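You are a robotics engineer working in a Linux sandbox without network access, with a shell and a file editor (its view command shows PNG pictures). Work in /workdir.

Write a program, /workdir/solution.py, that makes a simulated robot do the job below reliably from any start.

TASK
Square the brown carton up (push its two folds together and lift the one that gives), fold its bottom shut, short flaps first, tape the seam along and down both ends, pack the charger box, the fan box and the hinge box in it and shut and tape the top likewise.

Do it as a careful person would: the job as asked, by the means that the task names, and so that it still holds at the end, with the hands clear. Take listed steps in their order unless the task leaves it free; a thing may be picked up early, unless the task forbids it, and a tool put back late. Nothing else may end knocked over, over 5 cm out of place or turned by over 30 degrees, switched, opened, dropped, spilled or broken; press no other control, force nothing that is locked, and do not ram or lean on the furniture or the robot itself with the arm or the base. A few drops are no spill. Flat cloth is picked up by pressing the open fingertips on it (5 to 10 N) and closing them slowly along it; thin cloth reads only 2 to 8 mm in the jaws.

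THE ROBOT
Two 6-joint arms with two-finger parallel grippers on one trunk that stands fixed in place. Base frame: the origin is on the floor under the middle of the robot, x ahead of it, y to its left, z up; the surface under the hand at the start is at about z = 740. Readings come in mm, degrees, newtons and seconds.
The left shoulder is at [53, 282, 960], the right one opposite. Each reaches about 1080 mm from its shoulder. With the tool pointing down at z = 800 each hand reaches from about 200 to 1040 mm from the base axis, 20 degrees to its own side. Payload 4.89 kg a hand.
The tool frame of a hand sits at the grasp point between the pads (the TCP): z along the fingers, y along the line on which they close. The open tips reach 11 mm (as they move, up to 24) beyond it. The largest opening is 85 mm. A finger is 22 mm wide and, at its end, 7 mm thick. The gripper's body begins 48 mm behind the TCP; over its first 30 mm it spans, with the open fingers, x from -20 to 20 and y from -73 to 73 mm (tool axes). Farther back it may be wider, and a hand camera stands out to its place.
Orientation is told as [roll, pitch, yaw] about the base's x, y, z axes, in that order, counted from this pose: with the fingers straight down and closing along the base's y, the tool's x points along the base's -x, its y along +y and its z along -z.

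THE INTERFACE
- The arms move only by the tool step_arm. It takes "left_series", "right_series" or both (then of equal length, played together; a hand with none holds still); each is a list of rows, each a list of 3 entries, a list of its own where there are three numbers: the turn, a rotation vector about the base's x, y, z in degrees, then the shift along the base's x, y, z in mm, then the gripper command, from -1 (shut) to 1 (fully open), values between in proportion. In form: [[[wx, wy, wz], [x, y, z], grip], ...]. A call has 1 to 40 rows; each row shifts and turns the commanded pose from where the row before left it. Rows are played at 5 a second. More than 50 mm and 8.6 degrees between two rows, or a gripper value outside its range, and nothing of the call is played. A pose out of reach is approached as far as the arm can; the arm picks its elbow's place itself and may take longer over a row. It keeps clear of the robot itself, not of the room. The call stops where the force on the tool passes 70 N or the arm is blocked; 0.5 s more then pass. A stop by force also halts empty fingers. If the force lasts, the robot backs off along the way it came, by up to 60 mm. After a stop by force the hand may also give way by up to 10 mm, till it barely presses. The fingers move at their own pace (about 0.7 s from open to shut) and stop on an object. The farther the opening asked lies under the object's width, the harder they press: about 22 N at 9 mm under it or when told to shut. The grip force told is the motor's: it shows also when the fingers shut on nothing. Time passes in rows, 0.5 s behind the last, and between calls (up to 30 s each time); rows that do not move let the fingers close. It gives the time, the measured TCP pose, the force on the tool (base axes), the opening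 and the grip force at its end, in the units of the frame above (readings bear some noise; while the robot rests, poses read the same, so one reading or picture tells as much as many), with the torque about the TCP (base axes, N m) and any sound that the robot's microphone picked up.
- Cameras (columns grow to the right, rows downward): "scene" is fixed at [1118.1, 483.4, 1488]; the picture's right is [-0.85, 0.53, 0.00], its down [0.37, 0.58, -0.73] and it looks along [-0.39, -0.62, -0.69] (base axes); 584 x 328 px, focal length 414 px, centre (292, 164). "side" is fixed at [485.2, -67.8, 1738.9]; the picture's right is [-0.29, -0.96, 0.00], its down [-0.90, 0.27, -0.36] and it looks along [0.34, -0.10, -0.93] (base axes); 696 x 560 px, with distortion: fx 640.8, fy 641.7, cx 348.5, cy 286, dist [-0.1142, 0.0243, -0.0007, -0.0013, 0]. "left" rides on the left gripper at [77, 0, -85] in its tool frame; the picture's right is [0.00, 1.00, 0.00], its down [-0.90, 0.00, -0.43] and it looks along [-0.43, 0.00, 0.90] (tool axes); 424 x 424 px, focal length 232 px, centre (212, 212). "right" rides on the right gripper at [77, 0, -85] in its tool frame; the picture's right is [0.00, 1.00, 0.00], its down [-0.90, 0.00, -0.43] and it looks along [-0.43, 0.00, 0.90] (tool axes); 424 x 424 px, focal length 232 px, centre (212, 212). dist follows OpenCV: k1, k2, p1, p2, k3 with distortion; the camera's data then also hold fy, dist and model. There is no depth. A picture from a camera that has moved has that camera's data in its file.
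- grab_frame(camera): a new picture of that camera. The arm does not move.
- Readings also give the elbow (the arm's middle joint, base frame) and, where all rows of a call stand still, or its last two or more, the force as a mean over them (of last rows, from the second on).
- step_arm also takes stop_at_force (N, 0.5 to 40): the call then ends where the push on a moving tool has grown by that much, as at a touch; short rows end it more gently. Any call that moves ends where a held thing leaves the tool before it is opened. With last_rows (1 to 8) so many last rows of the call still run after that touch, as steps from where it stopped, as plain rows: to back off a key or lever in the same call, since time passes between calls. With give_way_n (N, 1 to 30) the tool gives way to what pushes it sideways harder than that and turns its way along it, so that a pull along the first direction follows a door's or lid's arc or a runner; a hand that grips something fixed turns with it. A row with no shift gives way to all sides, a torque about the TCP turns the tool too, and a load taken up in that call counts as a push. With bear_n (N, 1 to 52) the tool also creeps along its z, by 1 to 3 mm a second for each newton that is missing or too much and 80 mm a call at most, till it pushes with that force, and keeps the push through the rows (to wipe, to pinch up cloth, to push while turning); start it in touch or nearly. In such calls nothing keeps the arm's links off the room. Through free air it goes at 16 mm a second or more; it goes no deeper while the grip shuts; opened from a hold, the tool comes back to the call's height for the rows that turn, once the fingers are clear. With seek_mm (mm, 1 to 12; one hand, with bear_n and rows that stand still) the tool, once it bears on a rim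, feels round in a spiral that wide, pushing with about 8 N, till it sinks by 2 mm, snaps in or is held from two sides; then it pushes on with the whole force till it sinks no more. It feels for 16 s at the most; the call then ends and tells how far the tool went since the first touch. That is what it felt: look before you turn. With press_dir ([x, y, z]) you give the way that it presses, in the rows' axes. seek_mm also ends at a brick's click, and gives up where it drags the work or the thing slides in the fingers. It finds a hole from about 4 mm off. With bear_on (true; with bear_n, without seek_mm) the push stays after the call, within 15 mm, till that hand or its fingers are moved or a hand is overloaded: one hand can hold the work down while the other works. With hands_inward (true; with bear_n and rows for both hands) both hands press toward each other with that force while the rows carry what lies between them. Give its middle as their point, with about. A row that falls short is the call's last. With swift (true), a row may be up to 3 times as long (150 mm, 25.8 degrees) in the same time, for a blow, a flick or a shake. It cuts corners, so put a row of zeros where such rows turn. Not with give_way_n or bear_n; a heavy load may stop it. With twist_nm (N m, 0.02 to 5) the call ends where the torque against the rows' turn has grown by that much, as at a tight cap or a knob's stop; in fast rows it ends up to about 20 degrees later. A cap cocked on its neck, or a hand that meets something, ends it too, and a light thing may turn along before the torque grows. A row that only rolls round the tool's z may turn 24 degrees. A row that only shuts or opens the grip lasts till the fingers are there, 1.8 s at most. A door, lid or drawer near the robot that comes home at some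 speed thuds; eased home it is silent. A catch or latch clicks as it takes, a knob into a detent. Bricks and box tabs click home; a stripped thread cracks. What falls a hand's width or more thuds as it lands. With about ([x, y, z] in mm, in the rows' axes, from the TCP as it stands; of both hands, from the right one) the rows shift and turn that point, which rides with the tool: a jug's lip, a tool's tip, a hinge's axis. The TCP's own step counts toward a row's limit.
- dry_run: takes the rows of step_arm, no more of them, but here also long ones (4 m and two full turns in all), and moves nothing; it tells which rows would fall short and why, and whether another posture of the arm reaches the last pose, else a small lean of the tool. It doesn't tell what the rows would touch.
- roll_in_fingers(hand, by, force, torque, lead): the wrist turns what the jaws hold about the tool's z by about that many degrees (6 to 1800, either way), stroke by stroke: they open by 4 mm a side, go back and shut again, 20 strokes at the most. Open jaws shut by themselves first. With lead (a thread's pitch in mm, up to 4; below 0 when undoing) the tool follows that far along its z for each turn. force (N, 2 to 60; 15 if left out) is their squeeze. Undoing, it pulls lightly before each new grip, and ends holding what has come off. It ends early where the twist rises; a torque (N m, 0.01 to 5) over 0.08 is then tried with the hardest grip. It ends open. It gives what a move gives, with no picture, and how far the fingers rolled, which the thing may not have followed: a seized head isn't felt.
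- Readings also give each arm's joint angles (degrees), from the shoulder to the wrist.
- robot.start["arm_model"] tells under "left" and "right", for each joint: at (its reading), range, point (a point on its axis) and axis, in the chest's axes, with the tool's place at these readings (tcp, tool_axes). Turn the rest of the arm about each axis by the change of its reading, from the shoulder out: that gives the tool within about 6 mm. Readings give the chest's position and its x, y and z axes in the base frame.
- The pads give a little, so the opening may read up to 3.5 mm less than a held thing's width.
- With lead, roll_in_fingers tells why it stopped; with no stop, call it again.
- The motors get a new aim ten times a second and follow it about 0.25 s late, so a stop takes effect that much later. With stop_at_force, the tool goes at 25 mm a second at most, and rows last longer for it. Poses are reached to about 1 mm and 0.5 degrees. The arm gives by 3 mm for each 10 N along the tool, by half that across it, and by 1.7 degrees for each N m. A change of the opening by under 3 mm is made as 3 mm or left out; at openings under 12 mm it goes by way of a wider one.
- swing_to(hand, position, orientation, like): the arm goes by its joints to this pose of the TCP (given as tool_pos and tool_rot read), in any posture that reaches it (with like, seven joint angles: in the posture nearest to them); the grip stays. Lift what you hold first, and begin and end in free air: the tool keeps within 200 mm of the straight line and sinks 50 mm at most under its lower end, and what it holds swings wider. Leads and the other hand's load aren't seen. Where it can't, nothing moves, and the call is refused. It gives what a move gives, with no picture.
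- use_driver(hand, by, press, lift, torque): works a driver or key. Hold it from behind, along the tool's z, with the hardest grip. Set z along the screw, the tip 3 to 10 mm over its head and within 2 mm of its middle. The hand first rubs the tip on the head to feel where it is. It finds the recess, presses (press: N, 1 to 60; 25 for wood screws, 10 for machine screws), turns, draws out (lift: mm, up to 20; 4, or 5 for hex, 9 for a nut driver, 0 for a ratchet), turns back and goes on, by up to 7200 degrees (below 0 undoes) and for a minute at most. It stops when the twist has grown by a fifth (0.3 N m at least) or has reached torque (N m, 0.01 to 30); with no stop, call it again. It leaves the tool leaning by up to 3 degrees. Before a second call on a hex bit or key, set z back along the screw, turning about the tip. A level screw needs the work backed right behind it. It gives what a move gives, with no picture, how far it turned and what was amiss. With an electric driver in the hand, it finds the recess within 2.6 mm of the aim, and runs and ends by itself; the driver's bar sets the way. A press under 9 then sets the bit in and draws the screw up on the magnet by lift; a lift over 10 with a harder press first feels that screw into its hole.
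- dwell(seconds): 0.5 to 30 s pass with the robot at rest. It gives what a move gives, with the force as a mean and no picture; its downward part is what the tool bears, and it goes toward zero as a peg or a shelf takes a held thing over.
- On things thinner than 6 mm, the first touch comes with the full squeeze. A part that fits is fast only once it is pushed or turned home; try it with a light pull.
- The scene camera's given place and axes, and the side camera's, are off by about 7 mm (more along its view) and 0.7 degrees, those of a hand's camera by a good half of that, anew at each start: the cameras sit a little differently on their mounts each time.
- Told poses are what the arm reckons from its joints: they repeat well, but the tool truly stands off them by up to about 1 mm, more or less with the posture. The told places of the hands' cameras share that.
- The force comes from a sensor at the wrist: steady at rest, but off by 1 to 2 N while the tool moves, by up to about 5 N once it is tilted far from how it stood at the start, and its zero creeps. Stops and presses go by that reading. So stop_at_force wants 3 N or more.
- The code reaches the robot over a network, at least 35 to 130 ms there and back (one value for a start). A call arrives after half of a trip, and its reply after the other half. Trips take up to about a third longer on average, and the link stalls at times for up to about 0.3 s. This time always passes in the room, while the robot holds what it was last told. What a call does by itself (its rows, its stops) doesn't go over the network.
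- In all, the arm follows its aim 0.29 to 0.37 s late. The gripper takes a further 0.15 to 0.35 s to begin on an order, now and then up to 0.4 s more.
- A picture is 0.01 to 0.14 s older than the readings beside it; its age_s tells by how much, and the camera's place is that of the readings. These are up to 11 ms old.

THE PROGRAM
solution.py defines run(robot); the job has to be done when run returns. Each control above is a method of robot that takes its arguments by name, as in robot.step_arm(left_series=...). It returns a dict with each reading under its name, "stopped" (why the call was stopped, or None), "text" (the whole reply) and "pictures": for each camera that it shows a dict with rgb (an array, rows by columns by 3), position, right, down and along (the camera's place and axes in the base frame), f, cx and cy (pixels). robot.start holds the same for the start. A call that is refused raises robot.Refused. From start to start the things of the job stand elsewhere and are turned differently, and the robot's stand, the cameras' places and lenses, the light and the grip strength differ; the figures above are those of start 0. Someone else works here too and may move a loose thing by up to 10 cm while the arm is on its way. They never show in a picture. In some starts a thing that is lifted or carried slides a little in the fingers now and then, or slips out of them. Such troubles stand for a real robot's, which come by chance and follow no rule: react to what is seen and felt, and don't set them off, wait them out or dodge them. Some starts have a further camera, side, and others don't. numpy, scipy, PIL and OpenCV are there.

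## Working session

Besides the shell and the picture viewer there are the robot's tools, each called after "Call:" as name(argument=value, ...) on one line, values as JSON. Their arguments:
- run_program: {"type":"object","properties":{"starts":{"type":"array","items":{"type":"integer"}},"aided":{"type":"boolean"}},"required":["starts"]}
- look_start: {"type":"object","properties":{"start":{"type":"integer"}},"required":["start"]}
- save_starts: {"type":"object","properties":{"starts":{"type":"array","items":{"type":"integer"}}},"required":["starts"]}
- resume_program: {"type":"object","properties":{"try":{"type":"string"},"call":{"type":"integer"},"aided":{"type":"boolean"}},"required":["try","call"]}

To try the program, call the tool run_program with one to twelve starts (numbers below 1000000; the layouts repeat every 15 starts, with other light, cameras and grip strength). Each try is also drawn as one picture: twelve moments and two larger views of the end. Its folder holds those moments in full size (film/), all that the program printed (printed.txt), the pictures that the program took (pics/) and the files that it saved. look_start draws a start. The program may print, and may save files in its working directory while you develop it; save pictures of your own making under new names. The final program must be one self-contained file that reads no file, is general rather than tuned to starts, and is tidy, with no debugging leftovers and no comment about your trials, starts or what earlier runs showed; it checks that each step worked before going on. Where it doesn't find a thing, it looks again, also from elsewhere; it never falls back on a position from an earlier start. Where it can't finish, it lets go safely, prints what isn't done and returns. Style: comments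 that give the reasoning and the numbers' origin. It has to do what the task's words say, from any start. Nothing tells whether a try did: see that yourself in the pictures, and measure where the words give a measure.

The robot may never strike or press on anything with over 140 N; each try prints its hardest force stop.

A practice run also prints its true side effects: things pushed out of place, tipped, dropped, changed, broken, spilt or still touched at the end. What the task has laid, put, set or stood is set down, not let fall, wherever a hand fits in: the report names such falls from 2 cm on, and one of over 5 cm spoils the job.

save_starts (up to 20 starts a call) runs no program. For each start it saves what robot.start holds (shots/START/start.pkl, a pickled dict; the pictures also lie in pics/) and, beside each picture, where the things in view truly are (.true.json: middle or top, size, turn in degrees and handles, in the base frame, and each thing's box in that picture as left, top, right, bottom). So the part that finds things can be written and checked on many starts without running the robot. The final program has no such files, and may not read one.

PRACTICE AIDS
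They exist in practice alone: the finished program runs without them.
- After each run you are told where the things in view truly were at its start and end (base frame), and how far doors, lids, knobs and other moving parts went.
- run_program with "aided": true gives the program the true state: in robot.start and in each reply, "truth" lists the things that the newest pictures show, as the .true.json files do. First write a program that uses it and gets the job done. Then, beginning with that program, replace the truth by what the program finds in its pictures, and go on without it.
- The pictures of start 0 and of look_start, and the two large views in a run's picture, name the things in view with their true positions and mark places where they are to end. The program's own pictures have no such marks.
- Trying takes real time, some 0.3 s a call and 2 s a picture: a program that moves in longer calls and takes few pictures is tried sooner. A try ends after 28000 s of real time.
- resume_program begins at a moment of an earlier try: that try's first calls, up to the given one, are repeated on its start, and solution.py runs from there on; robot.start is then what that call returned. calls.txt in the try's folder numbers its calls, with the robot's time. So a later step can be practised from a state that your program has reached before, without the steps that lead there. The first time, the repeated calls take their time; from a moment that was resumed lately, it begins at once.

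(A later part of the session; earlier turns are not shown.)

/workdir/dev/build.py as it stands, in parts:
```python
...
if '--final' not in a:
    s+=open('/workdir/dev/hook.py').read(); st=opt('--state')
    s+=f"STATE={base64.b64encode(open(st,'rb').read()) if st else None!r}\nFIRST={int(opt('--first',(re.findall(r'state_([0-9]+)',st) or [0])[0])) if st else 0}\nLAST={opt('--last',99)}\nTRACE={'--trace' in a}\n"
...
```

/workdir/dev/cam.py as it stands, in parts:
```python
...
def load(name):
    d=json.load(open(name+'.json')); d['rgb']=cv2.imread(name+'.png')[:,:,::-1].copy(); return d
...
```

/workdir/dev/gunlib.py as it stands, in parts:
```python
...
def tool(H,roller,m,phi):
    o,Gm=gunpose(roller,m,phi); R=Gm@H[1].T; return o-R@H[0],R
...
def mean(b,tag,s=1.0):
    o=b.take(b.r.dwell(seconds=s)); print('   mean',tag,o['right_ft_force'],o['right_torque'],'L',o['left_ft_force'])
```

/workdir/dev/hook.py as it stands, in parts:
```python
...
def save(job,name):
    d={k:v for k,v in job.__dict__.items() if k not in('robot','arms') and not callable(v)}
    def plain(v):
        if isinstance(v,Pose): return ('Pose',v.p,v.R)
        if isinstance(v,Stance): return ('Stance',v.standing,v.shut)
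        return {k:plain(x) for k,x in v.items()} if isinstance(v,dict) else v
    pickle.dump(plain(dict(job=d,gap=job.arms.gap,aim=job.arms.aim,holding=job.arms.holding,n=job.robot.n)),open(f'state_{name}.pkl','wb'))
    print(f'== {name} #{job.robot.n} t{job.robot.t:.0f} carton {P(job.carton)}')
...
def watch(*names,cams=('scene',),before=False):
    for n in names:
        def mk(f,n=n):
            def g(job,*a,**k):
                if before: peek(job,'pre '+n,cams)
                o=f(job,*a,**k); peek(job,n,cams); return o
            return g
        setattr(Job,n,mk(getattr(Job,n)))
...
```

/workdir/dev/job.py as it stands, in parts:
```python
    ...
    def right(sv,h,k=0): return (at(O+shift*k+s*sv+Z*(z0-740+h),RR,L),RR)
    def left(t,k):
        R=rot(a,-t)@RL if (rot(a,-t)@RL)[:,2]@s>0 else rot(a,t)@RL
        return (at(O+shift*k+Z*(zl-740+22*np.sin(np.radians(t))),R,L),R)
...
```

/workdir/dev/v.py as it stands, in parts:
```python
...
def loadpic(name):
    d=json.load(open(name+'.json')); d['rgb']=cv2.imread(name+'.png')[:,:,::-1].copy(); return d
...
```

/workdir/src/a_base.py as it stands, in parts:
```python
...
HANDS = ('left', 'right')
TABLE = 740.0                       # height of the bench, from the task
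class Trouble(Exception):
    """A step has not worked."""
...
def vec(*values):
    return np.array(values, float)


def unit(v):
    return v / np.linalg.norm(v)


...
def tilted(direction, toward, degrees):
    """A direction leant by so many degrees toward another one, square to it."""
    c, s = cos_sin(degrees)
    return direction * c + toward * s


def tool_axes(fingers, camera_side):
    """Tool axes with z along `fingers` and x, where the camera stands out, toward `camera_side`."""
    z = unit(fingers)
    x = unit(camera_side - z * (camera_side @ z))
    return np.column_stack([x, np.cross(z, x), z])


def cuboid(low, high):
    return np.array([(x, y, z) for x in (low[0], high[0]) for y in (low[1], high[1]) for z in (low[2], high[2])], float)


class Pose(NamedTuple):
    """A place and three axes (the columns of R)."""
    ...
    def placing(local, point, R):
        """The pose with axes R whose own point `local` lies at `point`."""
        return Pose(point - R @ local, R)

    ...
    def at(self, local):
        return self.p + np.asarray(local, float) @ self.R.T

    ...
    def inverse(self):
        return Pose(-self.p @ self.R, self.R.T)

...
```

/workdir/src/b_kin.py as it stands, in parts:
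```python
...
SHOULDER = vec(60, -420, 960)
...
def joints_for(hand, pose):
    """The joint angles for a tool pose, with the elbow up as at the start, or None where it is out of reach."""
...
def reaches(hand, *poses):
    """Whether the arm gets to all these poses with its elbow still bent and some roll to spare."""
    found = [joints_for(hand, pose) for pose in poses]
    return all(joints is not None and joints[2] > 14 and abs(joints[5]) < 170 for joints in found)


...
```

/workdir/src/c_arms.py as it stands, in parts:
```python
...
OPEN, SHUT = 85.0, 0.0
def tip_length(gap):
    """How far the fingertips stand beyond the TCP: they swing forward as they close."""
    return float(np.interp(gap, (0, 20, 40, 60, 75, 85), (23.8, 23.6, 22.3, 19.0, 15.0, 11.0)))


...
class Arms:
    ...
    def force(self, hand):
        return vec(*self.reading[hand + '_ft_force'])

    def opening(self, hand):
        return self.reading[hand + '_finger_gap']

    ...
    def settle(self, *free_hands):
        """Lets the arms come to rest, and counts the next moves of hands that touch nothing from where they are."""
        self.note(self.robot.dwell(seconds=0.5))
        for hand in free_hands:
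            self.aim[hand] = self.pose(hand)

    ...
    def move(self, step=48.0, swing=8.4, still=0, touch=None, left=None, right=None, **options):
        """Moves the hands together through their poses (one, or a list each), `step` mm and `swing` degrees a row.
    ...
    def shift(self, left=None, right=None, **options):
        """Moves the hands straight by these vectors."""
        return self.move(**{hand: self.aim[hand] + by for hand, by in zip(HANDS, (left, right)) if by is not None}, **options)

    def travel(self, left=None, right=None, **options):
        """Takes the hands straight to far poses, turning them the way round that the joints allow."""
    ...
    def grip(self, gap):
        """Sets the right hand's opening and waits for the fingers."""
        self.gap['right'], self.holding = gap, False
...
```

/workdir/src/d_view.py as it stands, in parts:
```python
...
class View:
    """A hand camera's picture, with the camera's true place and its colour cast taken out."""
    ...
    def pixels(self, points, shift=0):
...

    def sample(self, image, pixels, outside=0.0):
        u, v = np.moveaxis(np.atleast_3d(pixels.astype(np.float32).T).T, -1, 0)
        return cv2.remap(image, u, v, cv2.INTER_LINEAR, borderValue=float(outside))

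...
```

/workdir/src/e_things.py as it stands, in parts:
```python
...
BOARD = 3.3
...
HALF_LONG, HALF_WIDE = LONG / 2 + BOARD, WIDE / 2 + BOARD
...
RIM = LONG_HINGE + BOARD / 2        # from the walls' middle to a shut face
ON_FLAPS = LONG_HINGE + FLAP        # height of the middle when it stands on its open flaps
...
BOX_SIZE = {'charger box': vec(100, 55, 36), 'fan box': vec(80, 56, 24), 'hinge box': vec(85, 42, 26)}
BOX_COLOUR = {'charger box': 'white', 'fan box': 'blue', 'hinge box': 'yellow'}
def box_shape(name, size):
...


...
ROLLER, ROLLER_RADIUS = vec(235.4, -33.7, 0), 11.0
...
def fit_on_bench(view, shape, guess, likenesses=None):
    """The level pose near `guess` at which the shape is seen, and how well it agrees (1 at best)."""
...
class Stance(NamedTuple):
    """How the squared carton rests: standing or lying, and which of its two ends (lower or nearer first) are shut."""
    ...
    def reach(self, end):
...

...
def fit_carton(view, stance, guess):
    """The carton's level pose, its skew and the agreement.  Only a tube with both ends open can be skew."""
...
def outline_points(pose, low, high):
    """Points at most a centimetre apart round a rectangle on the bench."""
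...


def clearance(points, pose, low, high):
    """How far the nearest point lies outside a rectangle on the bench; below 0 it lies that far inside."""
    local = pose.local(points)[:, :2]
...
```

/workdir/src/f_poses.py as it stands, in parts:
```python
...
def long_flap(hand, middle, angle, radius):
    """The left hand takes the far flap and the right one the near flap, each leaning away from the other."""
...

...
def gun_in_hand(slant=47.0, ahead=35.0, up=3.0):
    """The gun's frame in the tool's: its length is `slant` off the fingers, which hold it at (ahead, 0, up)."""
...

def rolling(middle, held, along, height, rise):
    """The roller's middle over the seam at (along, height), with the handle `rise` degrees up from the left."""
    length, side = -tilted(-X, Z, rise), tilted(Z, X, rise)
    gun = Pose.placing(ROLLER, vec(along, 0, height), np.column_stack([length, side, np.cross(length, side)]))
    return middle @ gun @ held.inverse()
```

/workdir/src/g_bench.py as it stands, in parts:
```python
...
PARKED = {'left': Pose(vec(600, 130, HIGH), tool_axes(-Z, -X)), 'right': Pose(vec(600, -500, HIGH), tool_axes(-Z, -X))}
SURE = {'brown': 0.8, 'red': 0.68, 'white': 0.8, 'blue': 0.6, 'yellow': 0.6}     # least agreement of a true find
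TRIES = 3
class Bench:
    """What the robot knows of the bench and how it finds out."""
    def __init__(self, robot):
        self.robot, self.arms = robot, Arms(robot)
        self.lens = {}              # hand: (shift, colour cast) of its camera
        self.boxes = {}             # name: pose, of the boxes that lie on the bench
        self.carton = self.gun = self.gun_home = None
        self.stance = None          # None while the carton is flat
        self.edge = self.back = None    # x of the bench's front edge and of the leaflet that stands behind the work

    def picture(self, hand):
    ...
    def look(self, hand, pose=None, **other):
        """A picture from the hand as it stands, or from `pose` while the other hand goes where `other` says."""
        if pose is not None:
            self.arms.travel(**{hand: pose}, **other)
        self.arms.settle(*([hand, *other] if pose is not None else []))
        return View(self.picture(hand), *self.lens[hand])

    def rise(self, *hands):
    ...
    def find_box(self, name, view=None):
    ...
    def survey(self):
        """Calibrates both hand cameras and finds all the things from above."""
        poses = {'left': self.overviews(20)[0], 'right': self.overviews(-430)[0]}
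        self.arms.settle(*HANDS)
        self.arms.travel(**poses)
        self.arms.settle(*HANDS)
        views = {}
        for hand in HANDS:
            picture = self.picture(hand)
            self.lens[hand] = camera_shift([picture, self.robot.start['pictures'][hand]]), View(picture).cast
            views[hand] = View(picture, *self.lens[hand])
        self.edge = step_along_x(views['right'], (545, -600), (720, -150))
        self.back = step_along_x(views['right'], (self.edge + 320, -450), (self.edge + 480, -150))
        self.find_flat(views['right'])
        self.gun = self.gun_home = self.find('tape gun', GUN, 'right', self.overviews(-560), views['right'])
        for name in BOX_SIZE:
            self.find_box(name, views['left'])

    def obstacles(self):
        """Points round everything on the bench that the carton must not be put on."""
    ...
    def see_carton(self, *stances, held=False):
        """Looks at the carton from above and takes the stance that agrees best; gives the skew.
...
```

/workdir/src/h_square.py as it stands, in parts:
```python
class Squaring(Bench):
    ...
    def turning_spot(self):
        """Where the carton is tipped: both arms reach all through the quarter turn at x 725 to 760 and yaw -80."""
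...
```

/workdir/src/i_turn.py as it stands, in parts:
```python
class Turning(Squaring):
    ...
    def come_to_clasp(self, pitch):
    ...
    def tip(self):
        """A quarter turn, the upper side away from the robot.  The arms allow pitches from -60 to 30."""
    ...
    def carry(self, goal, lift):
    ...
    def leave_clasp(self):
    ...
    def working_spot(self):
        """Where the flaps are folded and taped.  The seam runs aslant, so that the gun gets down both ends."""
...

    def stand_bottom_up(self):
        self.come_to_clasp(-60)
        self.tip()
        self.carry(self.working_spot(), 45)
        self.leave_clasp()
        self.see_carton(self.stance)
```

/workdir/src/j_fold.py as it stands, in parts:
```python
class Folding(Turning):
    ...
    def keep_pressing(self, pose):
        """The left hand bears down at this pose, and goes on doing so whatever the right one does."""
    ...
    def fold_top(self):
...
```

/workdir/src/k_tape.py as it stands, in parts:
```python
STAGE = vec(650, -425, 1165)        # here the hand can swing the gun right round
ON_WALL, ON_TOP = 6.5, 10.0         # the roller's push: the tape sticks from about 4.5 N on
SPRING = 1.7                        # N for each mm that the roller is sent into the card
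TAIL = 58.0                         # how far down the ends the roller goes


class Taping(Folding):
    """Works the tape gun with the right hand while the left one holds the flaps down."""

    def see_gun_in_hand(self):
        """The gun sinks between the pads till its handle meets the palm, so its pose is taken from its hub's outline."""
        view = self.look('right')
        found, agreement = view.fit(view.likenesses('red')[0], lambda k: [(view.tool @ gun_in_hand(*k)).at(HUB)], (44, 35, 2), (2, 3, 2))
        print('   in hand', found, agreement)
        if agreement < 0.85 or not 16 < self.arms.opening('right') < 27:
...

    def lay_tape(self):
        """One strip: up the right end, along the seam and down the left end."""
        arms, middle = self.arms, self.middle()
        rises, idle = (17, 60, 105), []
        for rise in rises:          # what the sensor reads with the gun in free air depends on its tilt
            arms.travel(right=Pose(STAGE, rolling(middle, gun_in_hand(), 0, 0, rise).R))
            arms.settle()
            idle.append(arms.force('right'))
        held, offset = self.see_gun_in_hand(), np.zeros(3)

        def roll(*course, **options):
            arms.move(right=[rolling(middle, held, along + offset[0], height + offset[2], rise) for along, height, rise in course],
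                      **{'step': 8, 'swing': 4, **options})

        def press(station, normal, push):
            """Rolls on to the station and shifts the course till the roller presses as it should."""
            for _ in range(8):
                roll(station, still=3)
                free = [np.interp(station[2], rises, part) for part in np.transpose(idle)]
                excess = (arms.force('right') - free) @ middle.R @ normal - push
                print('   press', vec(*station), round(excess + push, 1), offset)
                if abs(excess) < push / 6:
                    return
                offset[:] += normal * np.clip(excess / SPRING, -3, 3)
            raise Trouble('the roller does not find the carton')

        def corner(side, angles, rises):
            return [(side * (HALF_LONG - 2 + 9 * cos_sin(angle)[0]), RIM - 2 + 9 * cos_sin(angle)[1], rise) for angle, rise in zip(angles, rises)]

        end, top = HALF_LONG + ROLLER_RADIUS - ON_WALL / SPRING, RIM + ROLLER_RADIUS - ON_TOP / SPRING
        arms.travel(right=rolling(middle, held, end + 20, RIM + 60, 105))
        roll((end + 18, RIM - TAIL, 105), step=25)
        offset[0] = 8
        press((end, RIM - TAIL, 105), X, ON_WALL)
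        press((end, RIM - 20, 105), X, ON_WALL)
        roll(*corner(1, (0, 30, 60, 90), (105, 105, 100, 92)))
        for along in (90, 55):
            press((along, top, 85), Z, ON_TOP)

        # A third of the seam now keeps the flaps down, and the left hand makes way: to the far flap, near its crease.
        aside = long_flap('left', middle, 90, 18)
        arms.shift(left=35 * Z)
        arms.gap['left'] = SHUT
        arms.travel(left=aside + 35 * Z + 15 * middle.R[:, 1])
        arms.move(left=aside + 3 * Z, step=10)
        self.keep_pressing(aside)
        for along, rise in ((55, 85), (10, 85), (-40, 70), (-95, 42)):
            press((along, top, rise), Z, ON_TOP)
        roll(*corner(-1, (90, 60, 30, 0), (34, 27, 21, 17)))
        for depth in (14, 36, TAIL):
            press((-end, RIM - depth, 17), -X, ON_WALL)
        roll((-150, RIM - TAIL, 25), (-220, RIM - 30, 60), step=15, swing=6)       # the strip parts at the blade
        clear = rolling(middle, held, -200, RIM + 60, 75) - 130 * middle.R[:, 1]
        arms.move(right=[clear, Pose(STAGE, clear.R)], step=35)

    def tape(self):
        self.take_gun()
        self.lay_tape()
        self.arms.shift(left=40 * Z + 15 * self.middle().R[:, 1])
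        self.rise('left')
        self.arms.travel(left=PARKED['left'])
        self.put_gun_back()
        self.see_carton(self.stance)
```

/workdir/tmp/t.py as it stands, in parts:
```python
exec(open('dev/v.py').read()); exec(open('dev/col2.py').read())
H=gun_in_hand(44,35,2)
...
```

View /workdir/tmp/a.png

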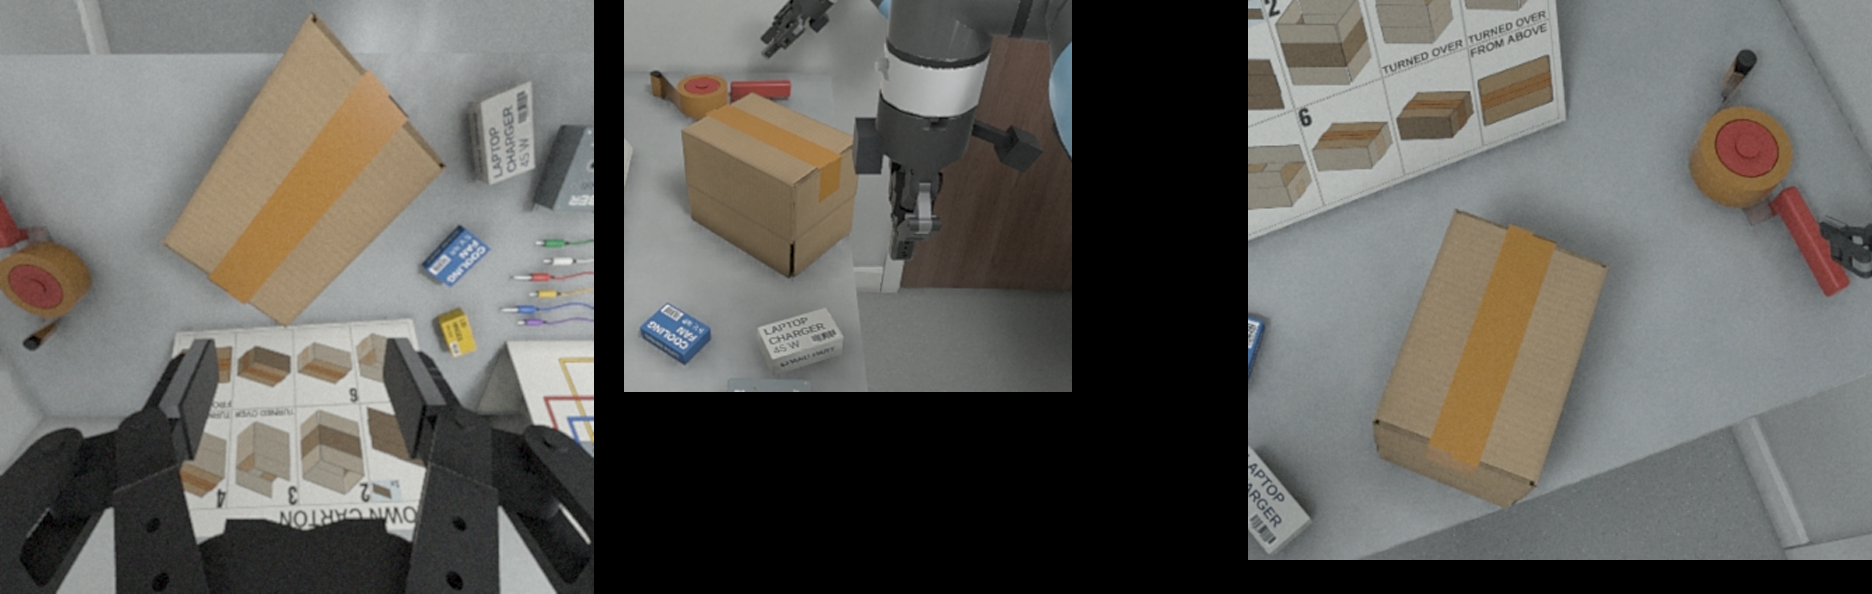

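```bash
cd /workdir && python3 - <<'E'
exec(open('dev/v.py').read())
pic=loadpic(sorted(glob.glob('runs/042_start3/pics/*right.png'))[-1][:-4]); st=pickle.load(open('runs/042_start3/state_5.pkl','rb'))['job']
v=View(pic,*st['lens']['right']); M=Pose(*st['carton'][1:])+127*Z
for y in(0,15,50):
    px=v.pixels(M.at([(s,y,RIM) for s in range(-105,106,30)])); print(y,[v.chroma[int(p[1]),int(p[0])].round(2).tolist() for p in px].__repr__().replace('0000','')[:0],np.array([v.chroma[int(p[1]),int(p[0])]*100 for p in px]).round().tolist())
E
python3 - <<'E'
s=open('/workdir/src/k_tape.py').read()
a=s.index("    def lay_tape(self)"); b=s.index("    def tape(self)")
s=s[:a]+'''    def lay_tape(self):
        """One strip: up the right end, along the seam and down the left end."""
        arms, middle = self.arms, self.middle()
        rises, idle = (17, 60, 105), []
        for rise in rises:          # what the sensor reads with the gun in free air depends on its tilt
            arms.travel(right=Pose(STAGE, rolling(middle, gun_in_hand(), Z, rise).R))
            arms.settle()
            idle.append(arms.force('right'))
        held, error = self.see_gun_in_hand(), 6 * X

        def roll(*touches):
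            poses = [rolling(middle, held, point + ROLLER_RADIUS * normal + error, rise) for point, normal, rise in touches]
            arms.move(right=[pose - give(pose, held.at(ROLLER), middle.R @ normal * roller_push(normal))
                             for pose, (_, normal, _) in zip(poses, touches)], step=8, swing=4, still=3)

        def press(point, normal, rise):
            """Rolls on to a point of the card, and corrects the carton's place till the roller presses as it should."""
            for _ in range(8):
                roll((point, normal, rise))
                outward = middle.R @ normal
                free = [np.interp(rise, rises, part) for part in np.transpose(idle)]
                excess = (arms.force('right') - free) @ outward - roller_push(normal)
                print('   press', point, rise, round(excess, 1), error)
                if abs(excess) < roller_push(normal) / 7:
                    return
                error[:] += normal * np.clip(excess * give(arms.aim['right'], held.at(ROLLER), outward) @ outward, -4, 4)
            raise Trouble('the roller does not find the carton')

        def round_edge(side, angles, rises):
            roll(*[(vec(side * HALF_LONG, 0, RIM), tilted(side * X, Z, angle), rise) for angle, rise in zip(angles, rises)])

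        arms.travel(right=rolling(middle, held, vec(HALF_LONG + 28, 0, RIM + 60), 105))
        arms.move(right=rolling(middle, held, vec(HALF_LONG + 26, 0, RIM - TAIL), 105), step=25)
        for depth in (TAIL, 20):
            press(vec(HALF_LONG, 0, RIM - depth), X, 105)
        round_edge(1, (0, 30, 60, 90), (105, 105, 100, 92))
        for along in (90, 55):
            press(vec(along, 0, RIM), Z, 85)
        self.make_way()
        for along, rise in ((55, 85), (10, 85), (-40, 70), (-100, 40)):
            press(vec(along, 0, RIM), Z, rise)
        round_edge(-1, (90, 60, 30, 0), (33, 27, 21, 17))
        for depth in (10, 35, TAIL):
            press(vec(-HALF_LONG, 0, RIM - depth), -X, 17)
        # Drawn off, the strip parts at the blade.
        arms.move(right=[rolling(middle, held, vec(-150, 0, RIM - TAIL), 25), rolling(middle, held, vec(-220, 0, RIM - 30), 60)], step=15, swing=6)
        clear = rolling(middle, held, vec(-200, -130, RIM + 60), 75)
        arms.move(right=[clear, Pose(STAGE, clear.R)], step=35)

    def make_way(self):
        """A third of the seam keeps the flaps down, so the left hand can go to the far one's crease."""
        arms, middle = self.arms, self.middle()
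        aside = long_flap('left', middle, 90, 18)
        arms.shift(left=35 * Z)
        arms.gap['left'] = SHUT
        arms.travel(left=aside + 35 * Z + 15 * middle.R[:, 1])
        arms.move(left=aside + 3 * Z, step=10)
        self.keep_pressing(aside)

    def seam_is_taped(self):
        """The tape is a much stronger orange than the card: it has about 0.5 less in log blue/green."""
        self.see_carton(self.stance)
        view = self.last_view
        seam, beside = (view.sample(view.chroma[..., 1], view.pixels(self.middle().at([(along, across, RIM) for along in range(-100, 101, 10)])))
                        for across in (0, 50))
        return np.mean(seam < np.median(beside) - 0.15) > 0.8

'''+s[b:].replace("        self.see_carton(self.stance)\n","        if not self.seam_is_taped():\n            raise Trouble('there is no tape on the seam')\n")
s=s.replace('''ON_WALL, ON_TOP = 6.5, 10.0         # the roller's push: the tape sticks from about 4.5 N on
SPRING = 1.7                        # N for each mm that the roller is sent into the card
''','').replace('''class Taping''','''def roller_push(normal):
    """The tape sticks from about 4.5 N on.  An end wall gets little more, so as not to tip the carton."""
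    return 6.5 + 3.5 * normal[2]


def give(tool, point, force):
    """How far a point in tool axes gives to a force on it: 0.25 mm for each N and 1.7 degrees for each N m, as the task says."""
    lever = tool.R @ point
    return 0.25 * force + np.cross(np.radians(1.7) * np.cross(lever / 1000, force), lever)


class Taping''')
open('/workdir/src/k_tape.py','w').write(s)

s=open('/workdir/src/f_poses.py').read()
s=s.replace('''def rolling(middle, held, along, height, rise):
    """The roller's middle over the seam at (along, height), with the handle `rise` degrees up from the left."""''','''def rolling(middle, held, point, rise):
    """The roller's middle at a point by the seam, with the handle `rise` degrees up from the left."""''').replace("Pose.placing(ROLLER, vec(along, 0, height),","Pose.placing(ROLLER, point,")
s+='''

def on_box(foot, size, side=1):
    """The upright right hand across a box, with the tips 9 mm over its foot and the camera toward `side` of its length."""
    return foot @ Pose(vec(0, 0, 9 + tip_length(size[1])), tool_axes(-Z, side * X))


def dragging(point, lean=45):
    """The left hand's shut tips on a far point.  Leaning away from the shoulder gains 150 mm of reach."""
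    away = unit((point - SHOULDER * (1, -1, 1)) * (1, 1, 0))
    return Pose.placing(vec(-11, 0, tip_length(SHUT)), point, tool_axes(tilted(-Z, away, lean), Z))
'''
open('/workdir/src/f_poses.py','w').write(s)

s=open('/workdir/src/d_view.py').read()
s=s.replace('''    def sample(self''','''    def hide(self, part):
        """Leaves out of account what a convex part, given by its corners, covers."""
        mask = self.hidden.astype(np.uint8)
        cv2.fillConvexPoly(mask, cv2.convexHull(np.round(self.pixels(part)).astype(np.int32)), 1)
        self.hidden = mask > 0

    def sample(self''')
open('/workdir/src/d_view.py','w').write(s)

s=open('/workdir/src/g_bench.py').read()
s=s.replace('''        return View(self.picture(hand), *self.lens[hand])
''','''        self.last_view = View(self.picture(hand), *self.lens[hand])
        return self.last_view
''').replace("self.carton = self.gun = self.gun_home = None","self.carton = self.gun = self.last_view = None").replace("self.gun = self.gun_home = self.find","self.gun = self.find")
s=s.replace('''            self.find_box(name, views['left'])
''','''            self.find_box(name, views['left'])
        self.row = np.mean([box.p[1] for box in self.boxes.values()])
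''').replace('''        self.edge = self.back = None''','''        self.row = None             # y of the row in which the boxes lie at first
        self.edge = self.back = None''')
open('/workdir/src/g_bench.py','w').write(s)

s=open('/workdir/src/i_turn.py').read()
a=s.index("    def stand_bottom_up")
s=s[:a]+'''    def tip_to(self, stance):
        """Tips the carton at the turning spot, and looks after each quarter turn, till it rests as wanted."""
        for _ in range(2 + TRIES):
            before, spot = self.stance, self.turning_spot()
            if before == stance:
                return
            if np.linalg.norm(self.carton.p - spot.p) > 60 or abs(self.carton.yaw - spot.yaw) > 15:
                self.come_to_clasp(-20)
                self.carry(spot, 45)
            else:
                self.come_to_clasp(-60)
            self.tip()
            self.leave_clasp()
            self.see_carton(self.stance, before)
        raise Trouble('the carton does not go over')

    def bring_to_work(self, lift):
        self.come_to_clasp(-20)
        self.carry(self.working_spot(), lift)
        self.leave_clasp()
        self.see_carton(self.stance)

    def stand_bottom_up(self):
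        self.tip_to(Stance(True, (False, False)))
        self.bring_to_work(45)

    def turn_over(self):
        self.tip_to(Stance(True, (True, False)))
'''
open('/workdir/src/i_turn.py','w').write(s)
s=open('/workdir/dev/hook.py').read()
s=s.replace("not in('robot','arms')","not in('robot','arms','last_view')")
open('/workdir/dev/hook.py','w').write(s)
E
cat > src/l_pack.py <<'E'


OVER_FLAPS = TABLE + RIM + ON_FLAPS + 48    # height of the TCP at which a held box clears the open flaps by 15 mm
FLOOR = 2 * BOARD + 0.7                     # from the bench to the top of the bottom's short flaps


class Packing(Taping):
    """Stacks the boxes in the middle of the carton: only there does the gripper, 143 mm wide, fit in."""

    def grasp_for(self, box, size):
        """The right hand on a box, with its camera turned away from the carton; None if that is out of reach."""
        def room(grasp):
            around = grasp.at([(x, y, 0) for x, y in ((100, 18), (100, -18), (-60, 0), (20, 74), (20, -74), (-20, 74), (-20, -74))])
            return clearance(around, self.carton, (-HALF_LONG, -HALF_WIDE), (HALF_LONG, HALF_WIDE))

        grasps = [grasp for grasp in (on_box(box, size, side) for side in (1, -1))
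                  if reaches('right', grasp, self.over(grasp)) and room(grasp) > 8]
        return min(grasps, key=lambda grasp: abs(joints_for('right', grasp)[5]), default=None)

    @staticmethod
    def over(pose, height=OVER_FLAPS):
        return Pose(vec(*pose.p[:2], height), pose.R)

    def crossing(self, name, goal):
        """The other boxes that this one would run into on its straight way to the goal."""
        box, half = self.boxes[name], BOX_SIZE[name][:2] / 2
        return [other for other, pose in self.boxes.items() if other != name and
                min(clearance(outline_points(pose, -BOX_SIZE[other][:2] / 2, BOX_SIZE[other][:2] / 2), Pose(point, box.R), -half, half)
                    for point in np.linspace(box.p, goal.p, 20)[2:]) < 4]

    def drag_near(self, name, inmost=False):
        """Draws a box along the row into the right hand's reach, under a fingertip of the left one."""
        arms, box, size = self.arms, self.boxes[name], BOX_SIZE[name]
        goals = [Pose.level(x, self.row + aside, box.yaw) for aside in (-15, 5, -35) for x in np.arange(820, self.edge + 65, -10)]
        goals = [goal for goal in goals if self.grasp_for(goal, size) and self.grasp_for(goal + (20 * X + 15 * Y), size)]
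        if not goals:
            raise Trouble(f'there is no place to take the {name} from')
        goal = min(goals, key=lambda goal: 1000 * len(self.crossing(name, goal)) + goal.p[0] * (1 if inmost else -1))
        for other in [] if inmost else self.crossing(name, goal):
            return self.drag_near(other, inmost=True)
        fingers = [dragging(box.at((0, 0, size[2])) - back * unit(box.p * (1, 1, 0) - (60, 420, 0))) for back in (0, 8, 16)]
        finger = next((pose for pose in fingers if reaches('left', pose, pose + 25 * Z)), fingers[-1])
        arms.gap['left'] = SHUT
        arms.travel(left=finger + (150 * Z - 100 * finger.R[:, 2]), right=PARKED['right'])
        arms.move(left=[finger + (45 * Z - 25 * finger.R[:, 2]), finger + 9 * Z], step=30)
        if arms.move(left=finger - 7 * Z, step=2, touch=4):
            arms.shift(left=goal.p - box.p - Z, step=10, bear_n=5, press_dir=[0, 0, -1])
        arms.shift(left=40 * Z)
        self.rise('left')
        self.find_box(name)

    def take_box(self, name):
        """Ends with the box in the right hand, above the height of the flaps."""
        arms, size = self.arms, BOX_SIZE[name]
        for _ in range(2 * TRIES):
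            grasp = self.grasp_for(self.boxes[name], size)
            if grasp is None:
                self.drag_near(name)
                continue
            arms.gap['right'] = min(OPEN, size[1] + 26)
            self.rise(*HANDS)
            expected = self.boxes[name]
            view = self.look('right', self.over(grasp), left=PARKED['left'] + 100 * Y)
            self.boxes[name], agreement = fit_on_bench(view, box_shape(name, size), expected)
            print('   close look', self.boxes[name].p - expected.p, self.boxes[name].yaw - expected.yaw, agreement)
            if agreement < SURE[BOX_COLOUR[name]]:
                self.arms.travel(right=PARKED['right'])
                self.find_box(name)
                continue
            grasp = min((on_box(self.boxes[name], size, side) for side in (1, -1)), key=lambda pose: -pose.R[:, 0] @ grasp.R[:, 0])
            if np.linalg.norm(self.boxes[name].p - expected.p) > 15:
                continue
            arms.move(right=[self.over(grasp), grasp + (size[2] + 5) * Z])
            if not arms.move(right=grasp, step=5, touch=8):
                arms.grip(size[1] - 6)
                if abs(arms.opening('right') - size[1]) < 4.5:
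                    arms.holding = True
                    del self.boxes[name]
                    arms.move(right=[grasp + 30 * Z, self.over(grasp)], step=20)
                    return
                arms.grip(size[1] + 26)
            arms.move(right=self.over(grasp))
        raise Trouble(f'the {name} cannot be taken')

    def put_in(self, name, level):
        """Sets the held box down at this height over the bench, in the carton as it is seen just then."""
        arms, size = self.arms, BOX_SIZE[name]

        def place(side):            # 8 mm off the middle, since the camera stands 98 mm out
            return on_box(self.carton + self.carton.R @ vec(-8 * side, 0, level), size, side)

        side = min((1, -1), key=lambda side: abs(joints_for('right', place(side))[5]) if reaches('right', place(side)) else 999)
        for _ in range(TRIES):
            lookout = self.over(place(side), 1120) - 35 * side * self.carton.R[:, 0]
            view = self.look('right', lookout)
            view.hide((view.tool @ on_box(Pose(np.zeros(3), np.eye(3)), size).inverse()).at(cuboid(size * (-0.58, -0.58, 0), size * (0.58, 0.58, 1.1))))
            carton, _, agreement = fit_carton(view, self.stance, self.carton)
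            moved, self.carton = np.linalg.norm(carton.p - self.carton.p), carton
            if agreement < SURE['brown'] or moved > 20:
                continue
            arms.move(right=self.over(place(side)), step=35)
            if not arms.move(right=place(side) + 14 * Z, step=5, touch=9):
                touched = arms.move(right=place(side) - 8 * Z, step=2, touch=4)
                print('   placed at', arms.aim['right'].p[2] - place(side).p[2], touched)
                if touched:
                    arms.grip(size[1] + 10)
                    arms.move(right=self.over(arms.aim['right']), step=12)
                    return
            arms.move(right=self.over(arms.aim['right']), step=12)
        raise Trouble(f'the {name} does not go in')

    def pack(self):
        level = FLOOR
        for name, size in BOX_SIZE.items():
            self.take_box(name)
            self.put_in(name, level)
            level += size[2]
        self.see_carton(self.stance)

    def shut_top(self):
        self.bring_to_work(8)
        self.fold_top()
E
cat > src/z_run.py <<'E'


class Job(Packing):
    def steps(self):
        return [('the things are not found', self.survey), ('the carton is not squared up', self.square_up),
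                ('the bottom is not folded shut', self.stand_bottom_up), ('the bottom is not folded shut', self.fold_bottom),
                ('the bottom is not taped', self.tape), ('the carton is not turned over', self.turn_over),
                ('the boxes are not packed', self.pack), ('the top is not folded shut', self.shut_top),
                ('the top is not taped', self.tape)]
E
cat > tmp/x.py <<'E'
Bench.row=33.
_i=Bench.__init__
def _n(s,r): _i(s,r); s.row=33.
Bench.__init__=_n
watch('put_in','drag_near','hold_short_flaps','fold_long_flaps','hold_down',cams=('scene','side'))
E
python3 dev/build.py --state runs/042_start3/state_5.pkl tmp/x.py
```

```text
0  [[34.0, -42.0], [39.0, -59.0], [42.0, -70.0], [41.0, -75.0], [45.0, -81.0], [44.0, -81.0], [44.0, -79.0], [44.0, -73.0]]
15  [[34.0, -44.0], [40.0, -60.0], [42.0, -73.0], [43.0, -77.0], [42.0, -77.0], [42.0, -80.0], [43.0, -74.0], [44.0, -79.0]]
50  [[20.0, -28.0], [22.0, -30.0], [22.0, -31.0], [22.0, -31.0], [22.0, -30.0], [22.0, -29.0], [22.0, -31.0], [19.0, -26.0]]
resume at call 154
built 1477 lines
```

Call:
resume_program(try="042_start3", call=154, aided=true)

```text
start 3: the program ran to its end; ended at 564 s after 115 calls; force stops 0; side effects: spare hinge is still touched; picture: runs/043_start3/film.png
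truly, at the start (base frame, mm): brown carton middle [808.0, -178.0, 742.0], turned -115.0 degrees; charger box middle [686.0, 28.0, 758.0], turned -158.0 degrees; brown carton inside top [767.0, -159.0, 818.0], turned -115.0 degrees; fan box middle [855.0, 14.0, 752.0], turned -34.0 degrees; hinge box middle [1001.0, 53.0, 753.0], turned 27.0 degrees; brown carton back bottom flap middle [665.0, -277.0, 751.0], turned to 0.0 degrees (shut 90.0, open 0.0); brown carton back wall middle [745.0, -314.0, 751.0], turned to 178.0 degrees (shut 90.0, open 0.0); brown carton back top flap middle [826.0, -351.0, 751.0], turned to 0.0 degrees (shut 90.0, open 0.0); brown carton front bottom flap middle [727.0, -141.0, 742.0], turned to 0.0 degrees (shut 90.0, open 0.0); brown carton left bottom flap middle [745.0, -110.0, 748.0], turned to 0.0 degrees (shut 90.0, open 0.0); brown carton left wall middle [822.0, -146.0, 748.0], turned to 2.0 degrees (shut 90.0, open 0.0); green plug middle [836.0, 160.0, 746.0], turned 1.0 degrees; brown carton front top flap middle [889.0, -215.0, 742.0], turned to 0.0 degrees (shut 90.0, open 0.0); white plug middle [866.0, 184.0, 746.0], turned 1.0 degrees; brown carton left top flap middle [900.0, -181.0, 748.0], turned to 0.0 degrees (shut 90.0, open 0.0)
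truly, at the end (base frame, mm): brown carton middle [801.0, -237.0, 792.0], turned -80.0 degrees; charger box middle [729.0, -261.0, 766.0], turned 101.0 degrees; brown carton inside top [725.0, -250.0, 748.0], turned -80.0 degrees; fan box middle [728.0, -261.0, 796.0], turned -79.0 degrees; hinge box middle [735.0, -296.0, 1101.0], turned -79.0 degrees; brown carton right top flap middle [744.0, -362.0, 877.0], turned to -0.0 degrees (shut 90.0, open 0.0); brown carton front top flap middle [801.0, -238.0, 881.0], turned to 0.6 degrees (shut 90.0, open 0.0); brown carton back top flap middle [651.0, -266.0, 881.0], turned to 1.0 degrees (shut 90.0, open 0.0); brown carton left top flap middle [707.0, -142.0, 877.0], turned to 0.4 degrees (shut 90.0, open 0.0); brown carton right wall middle [744.0, -362.0, 792.0], turned to 88.7 degrees (shut 90.0, open 0.0); brown carton back wall middle [650.0, -266.0, 792.0], turned to 91.3 degrees (shut 90.0, open 0.0); brown carton left wall middle [707.0, -142.0, 792.0], turned to 88.7 degrees (shut 90.0, open 0.0); brown carton right bottom flap middle [737.0, -325.0, 746.0], turned to 90.1 degrees (shut 90.0, open 0.0); brown carton front bottom flap middle [763.0, -244.0, 742.0], turned to 90.4 degrees (shut 90.0, open 0.0); brown carton back bottom flap middle [688.0, -260.0, 742.0], turned to 90.4 degrees (shut 90.0, open 0.0); green plug middle [836.0, 160.0, 746.0], turned 1.0 degrees
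truly, parts that move: brown carton back bottom flap turns from 90 (shut) to 0 (open) degrees: 0 at the start, 0 to 90.5 on the way, 90.4 at the end; brown carton back wall turns from 90 (shut) to 0 (open) degrees: 178 at the start, 89.8 to 178 on the way, 91.3 at the end; brown carton back top flap turns from 90 (shut) to 0 (open) degrees: 0 at the start, -0.1 to 1 on the way, 1 at the end; brown carton front bottom flap turns from 90 (shut) to 0 (open) degrees: 0 at the start, 0 to 90.7 on the way, 90.4 at the end; brown carton left bottom flap turns from 90 (shut) to 0 (open) degrees: 0 at the start, 0 to 167.6 on the way, 90.1 at the end; brown carton left wall turns from 90 (shut) to 0 (open) degrees: 2 at the start, 2 to 90.2 on the way, 88.7 at the end; brown carton front top flap turns from 90 (shut) to 0 (open) degrees: 0 at the start, 0 to 0.8 on the way, 0.6 at the end; brown carton left top flap turns from 90 (shut) to 0 (open) degrees: 0 at the start, 0 to 0.4 on the way, 0.4 at the end
5 -251.5  818.5] yaw -80.0 k91.3
   #173 fit_carton Stance(standing=True, shut=(False, True)) (684,-268,-79.2) skew0.0 q0.81 true [ 725.5 -251.5  818.5] yaw -80.0 k91.3
   #186 fit_carton Stance(standing=True, shut=(True, False)) (727,-254,-79.8) skew0.0 q0.92 true [ 725.5 -251.5  792. ] yaw -80.0 k91.3
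   #186 fit_carton Stance(standing=False, shut=(False, True)) (774,-243,-80.1) skew0.0 q0.75 true [ 725.5 -251.5  792. ] yaw -80.0 k91.3
== 6 #186 t398 carton (727,-254,-79.8)
   close look [-0.4 -3.5  0. ] -0.22214655346490275 0.959137473926353
   #196 fit_carton Stance(standing=True, shut=(True, False)) (727,-254,-78.6) skew0.0 q0.92 true [ 725.5 -251.5  792. ] yaw -80.0 k91.3
   placed at 1.0750000000000455 True
  <put_in> #203 t438 c[801.0, -237.0, 792.0] yaw-80.0 tilt90 kbf=90 ktf=1 kw=91 fbf=90 ftf=1 lbf=91 ltf=0 lw=89 rbf=90 rtf=-0 rw=89 
   #212 search_bench blue (802,-1,146.4) q0.87
  <drag_near> #214 t461 c[801.0, -237.0, 792.0] yaw-80.0 tilt90 kbf=90 ktf=1 kw=91 fbf=90 ftf=1 ltf=0 lw=89 rbf=90 rtf=-0 rw=89 
   close look [-0.3 -3.5  0. ] -0.3289396595979497 0.8322246472041714
   #224 fit_carton Stance(standing=True, shut=(True, False)) (726,-254,-78.8) skew0.0 q0.82 true [ 725.5 -251.5  792. ] yaw -80.0 k91.3
   placed at 1.0400000000000773 True
  <put_in> #231 t494 c[801.0, -237.0, 792.0] yaw-80.0 tilt90 kbf=90 ktf=1 kw=91 fbf=90 ftf=1 lbf=90 ltf=0 lw=89 rbf=90 rtf=-0 rw=89 
   #235 >> left hand out of reach, approached as far as the arm can: row 12 (row 12: joint 6 at its end (1 is at the shoulder); short by 4.0 mm and 0.0 degrees)
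   #240 search_bench yellow (897,28,25.5) q0.78
  <drag_near> #242 t518 c[801.0, -237.0, 792.0] yaw-80.0 tilt90 kbf=90 ktf=1 kw=91 fbf=90 ftf=1 ltf=0 lw=89 rbf=90 rtf=-0 rw=89 
   #251 search_bench yellow (802,-1,26.7) q0.79
  <drag_near> #253 t541 c[801.0, -237.0, 792.0] yaw-80.0 tilt90 kbf=90 ktf=1 kw=91 fbf=90 ftf=1 ltf=0 lw=89 rbf=90 rtf=-0 rw=89 
   close look [-0.5 -4.   0. ] 0.17957019679870356 0.8590724966743788
   #263 fit_carton Stance(standing=True, shut=(True, False)) (727,-254,-78.5) skew0.0 q0.79 true [ 725.5 -251.5  792. ] yaw -80.0 k91.3
   #266 fit_carton Stance(standing=True, shut=(True, False)) (727,-254,-78.6) skew0.0 q0.80 true [ 725.5 -251.5  792. ] yaw -80.0 k91.3
   #269 fit_carton Stance(standing=True, shut=(True, False)) (727,-254,-78.5) skew0.0 q0.80 true [ 725.5 -251.5  792. ] yaw -80.0 k91.3
FAILED Trouble the hinge box does not go in #269 t564 put_in:1369 < g:1461 < pack:1375 < run:1453
```

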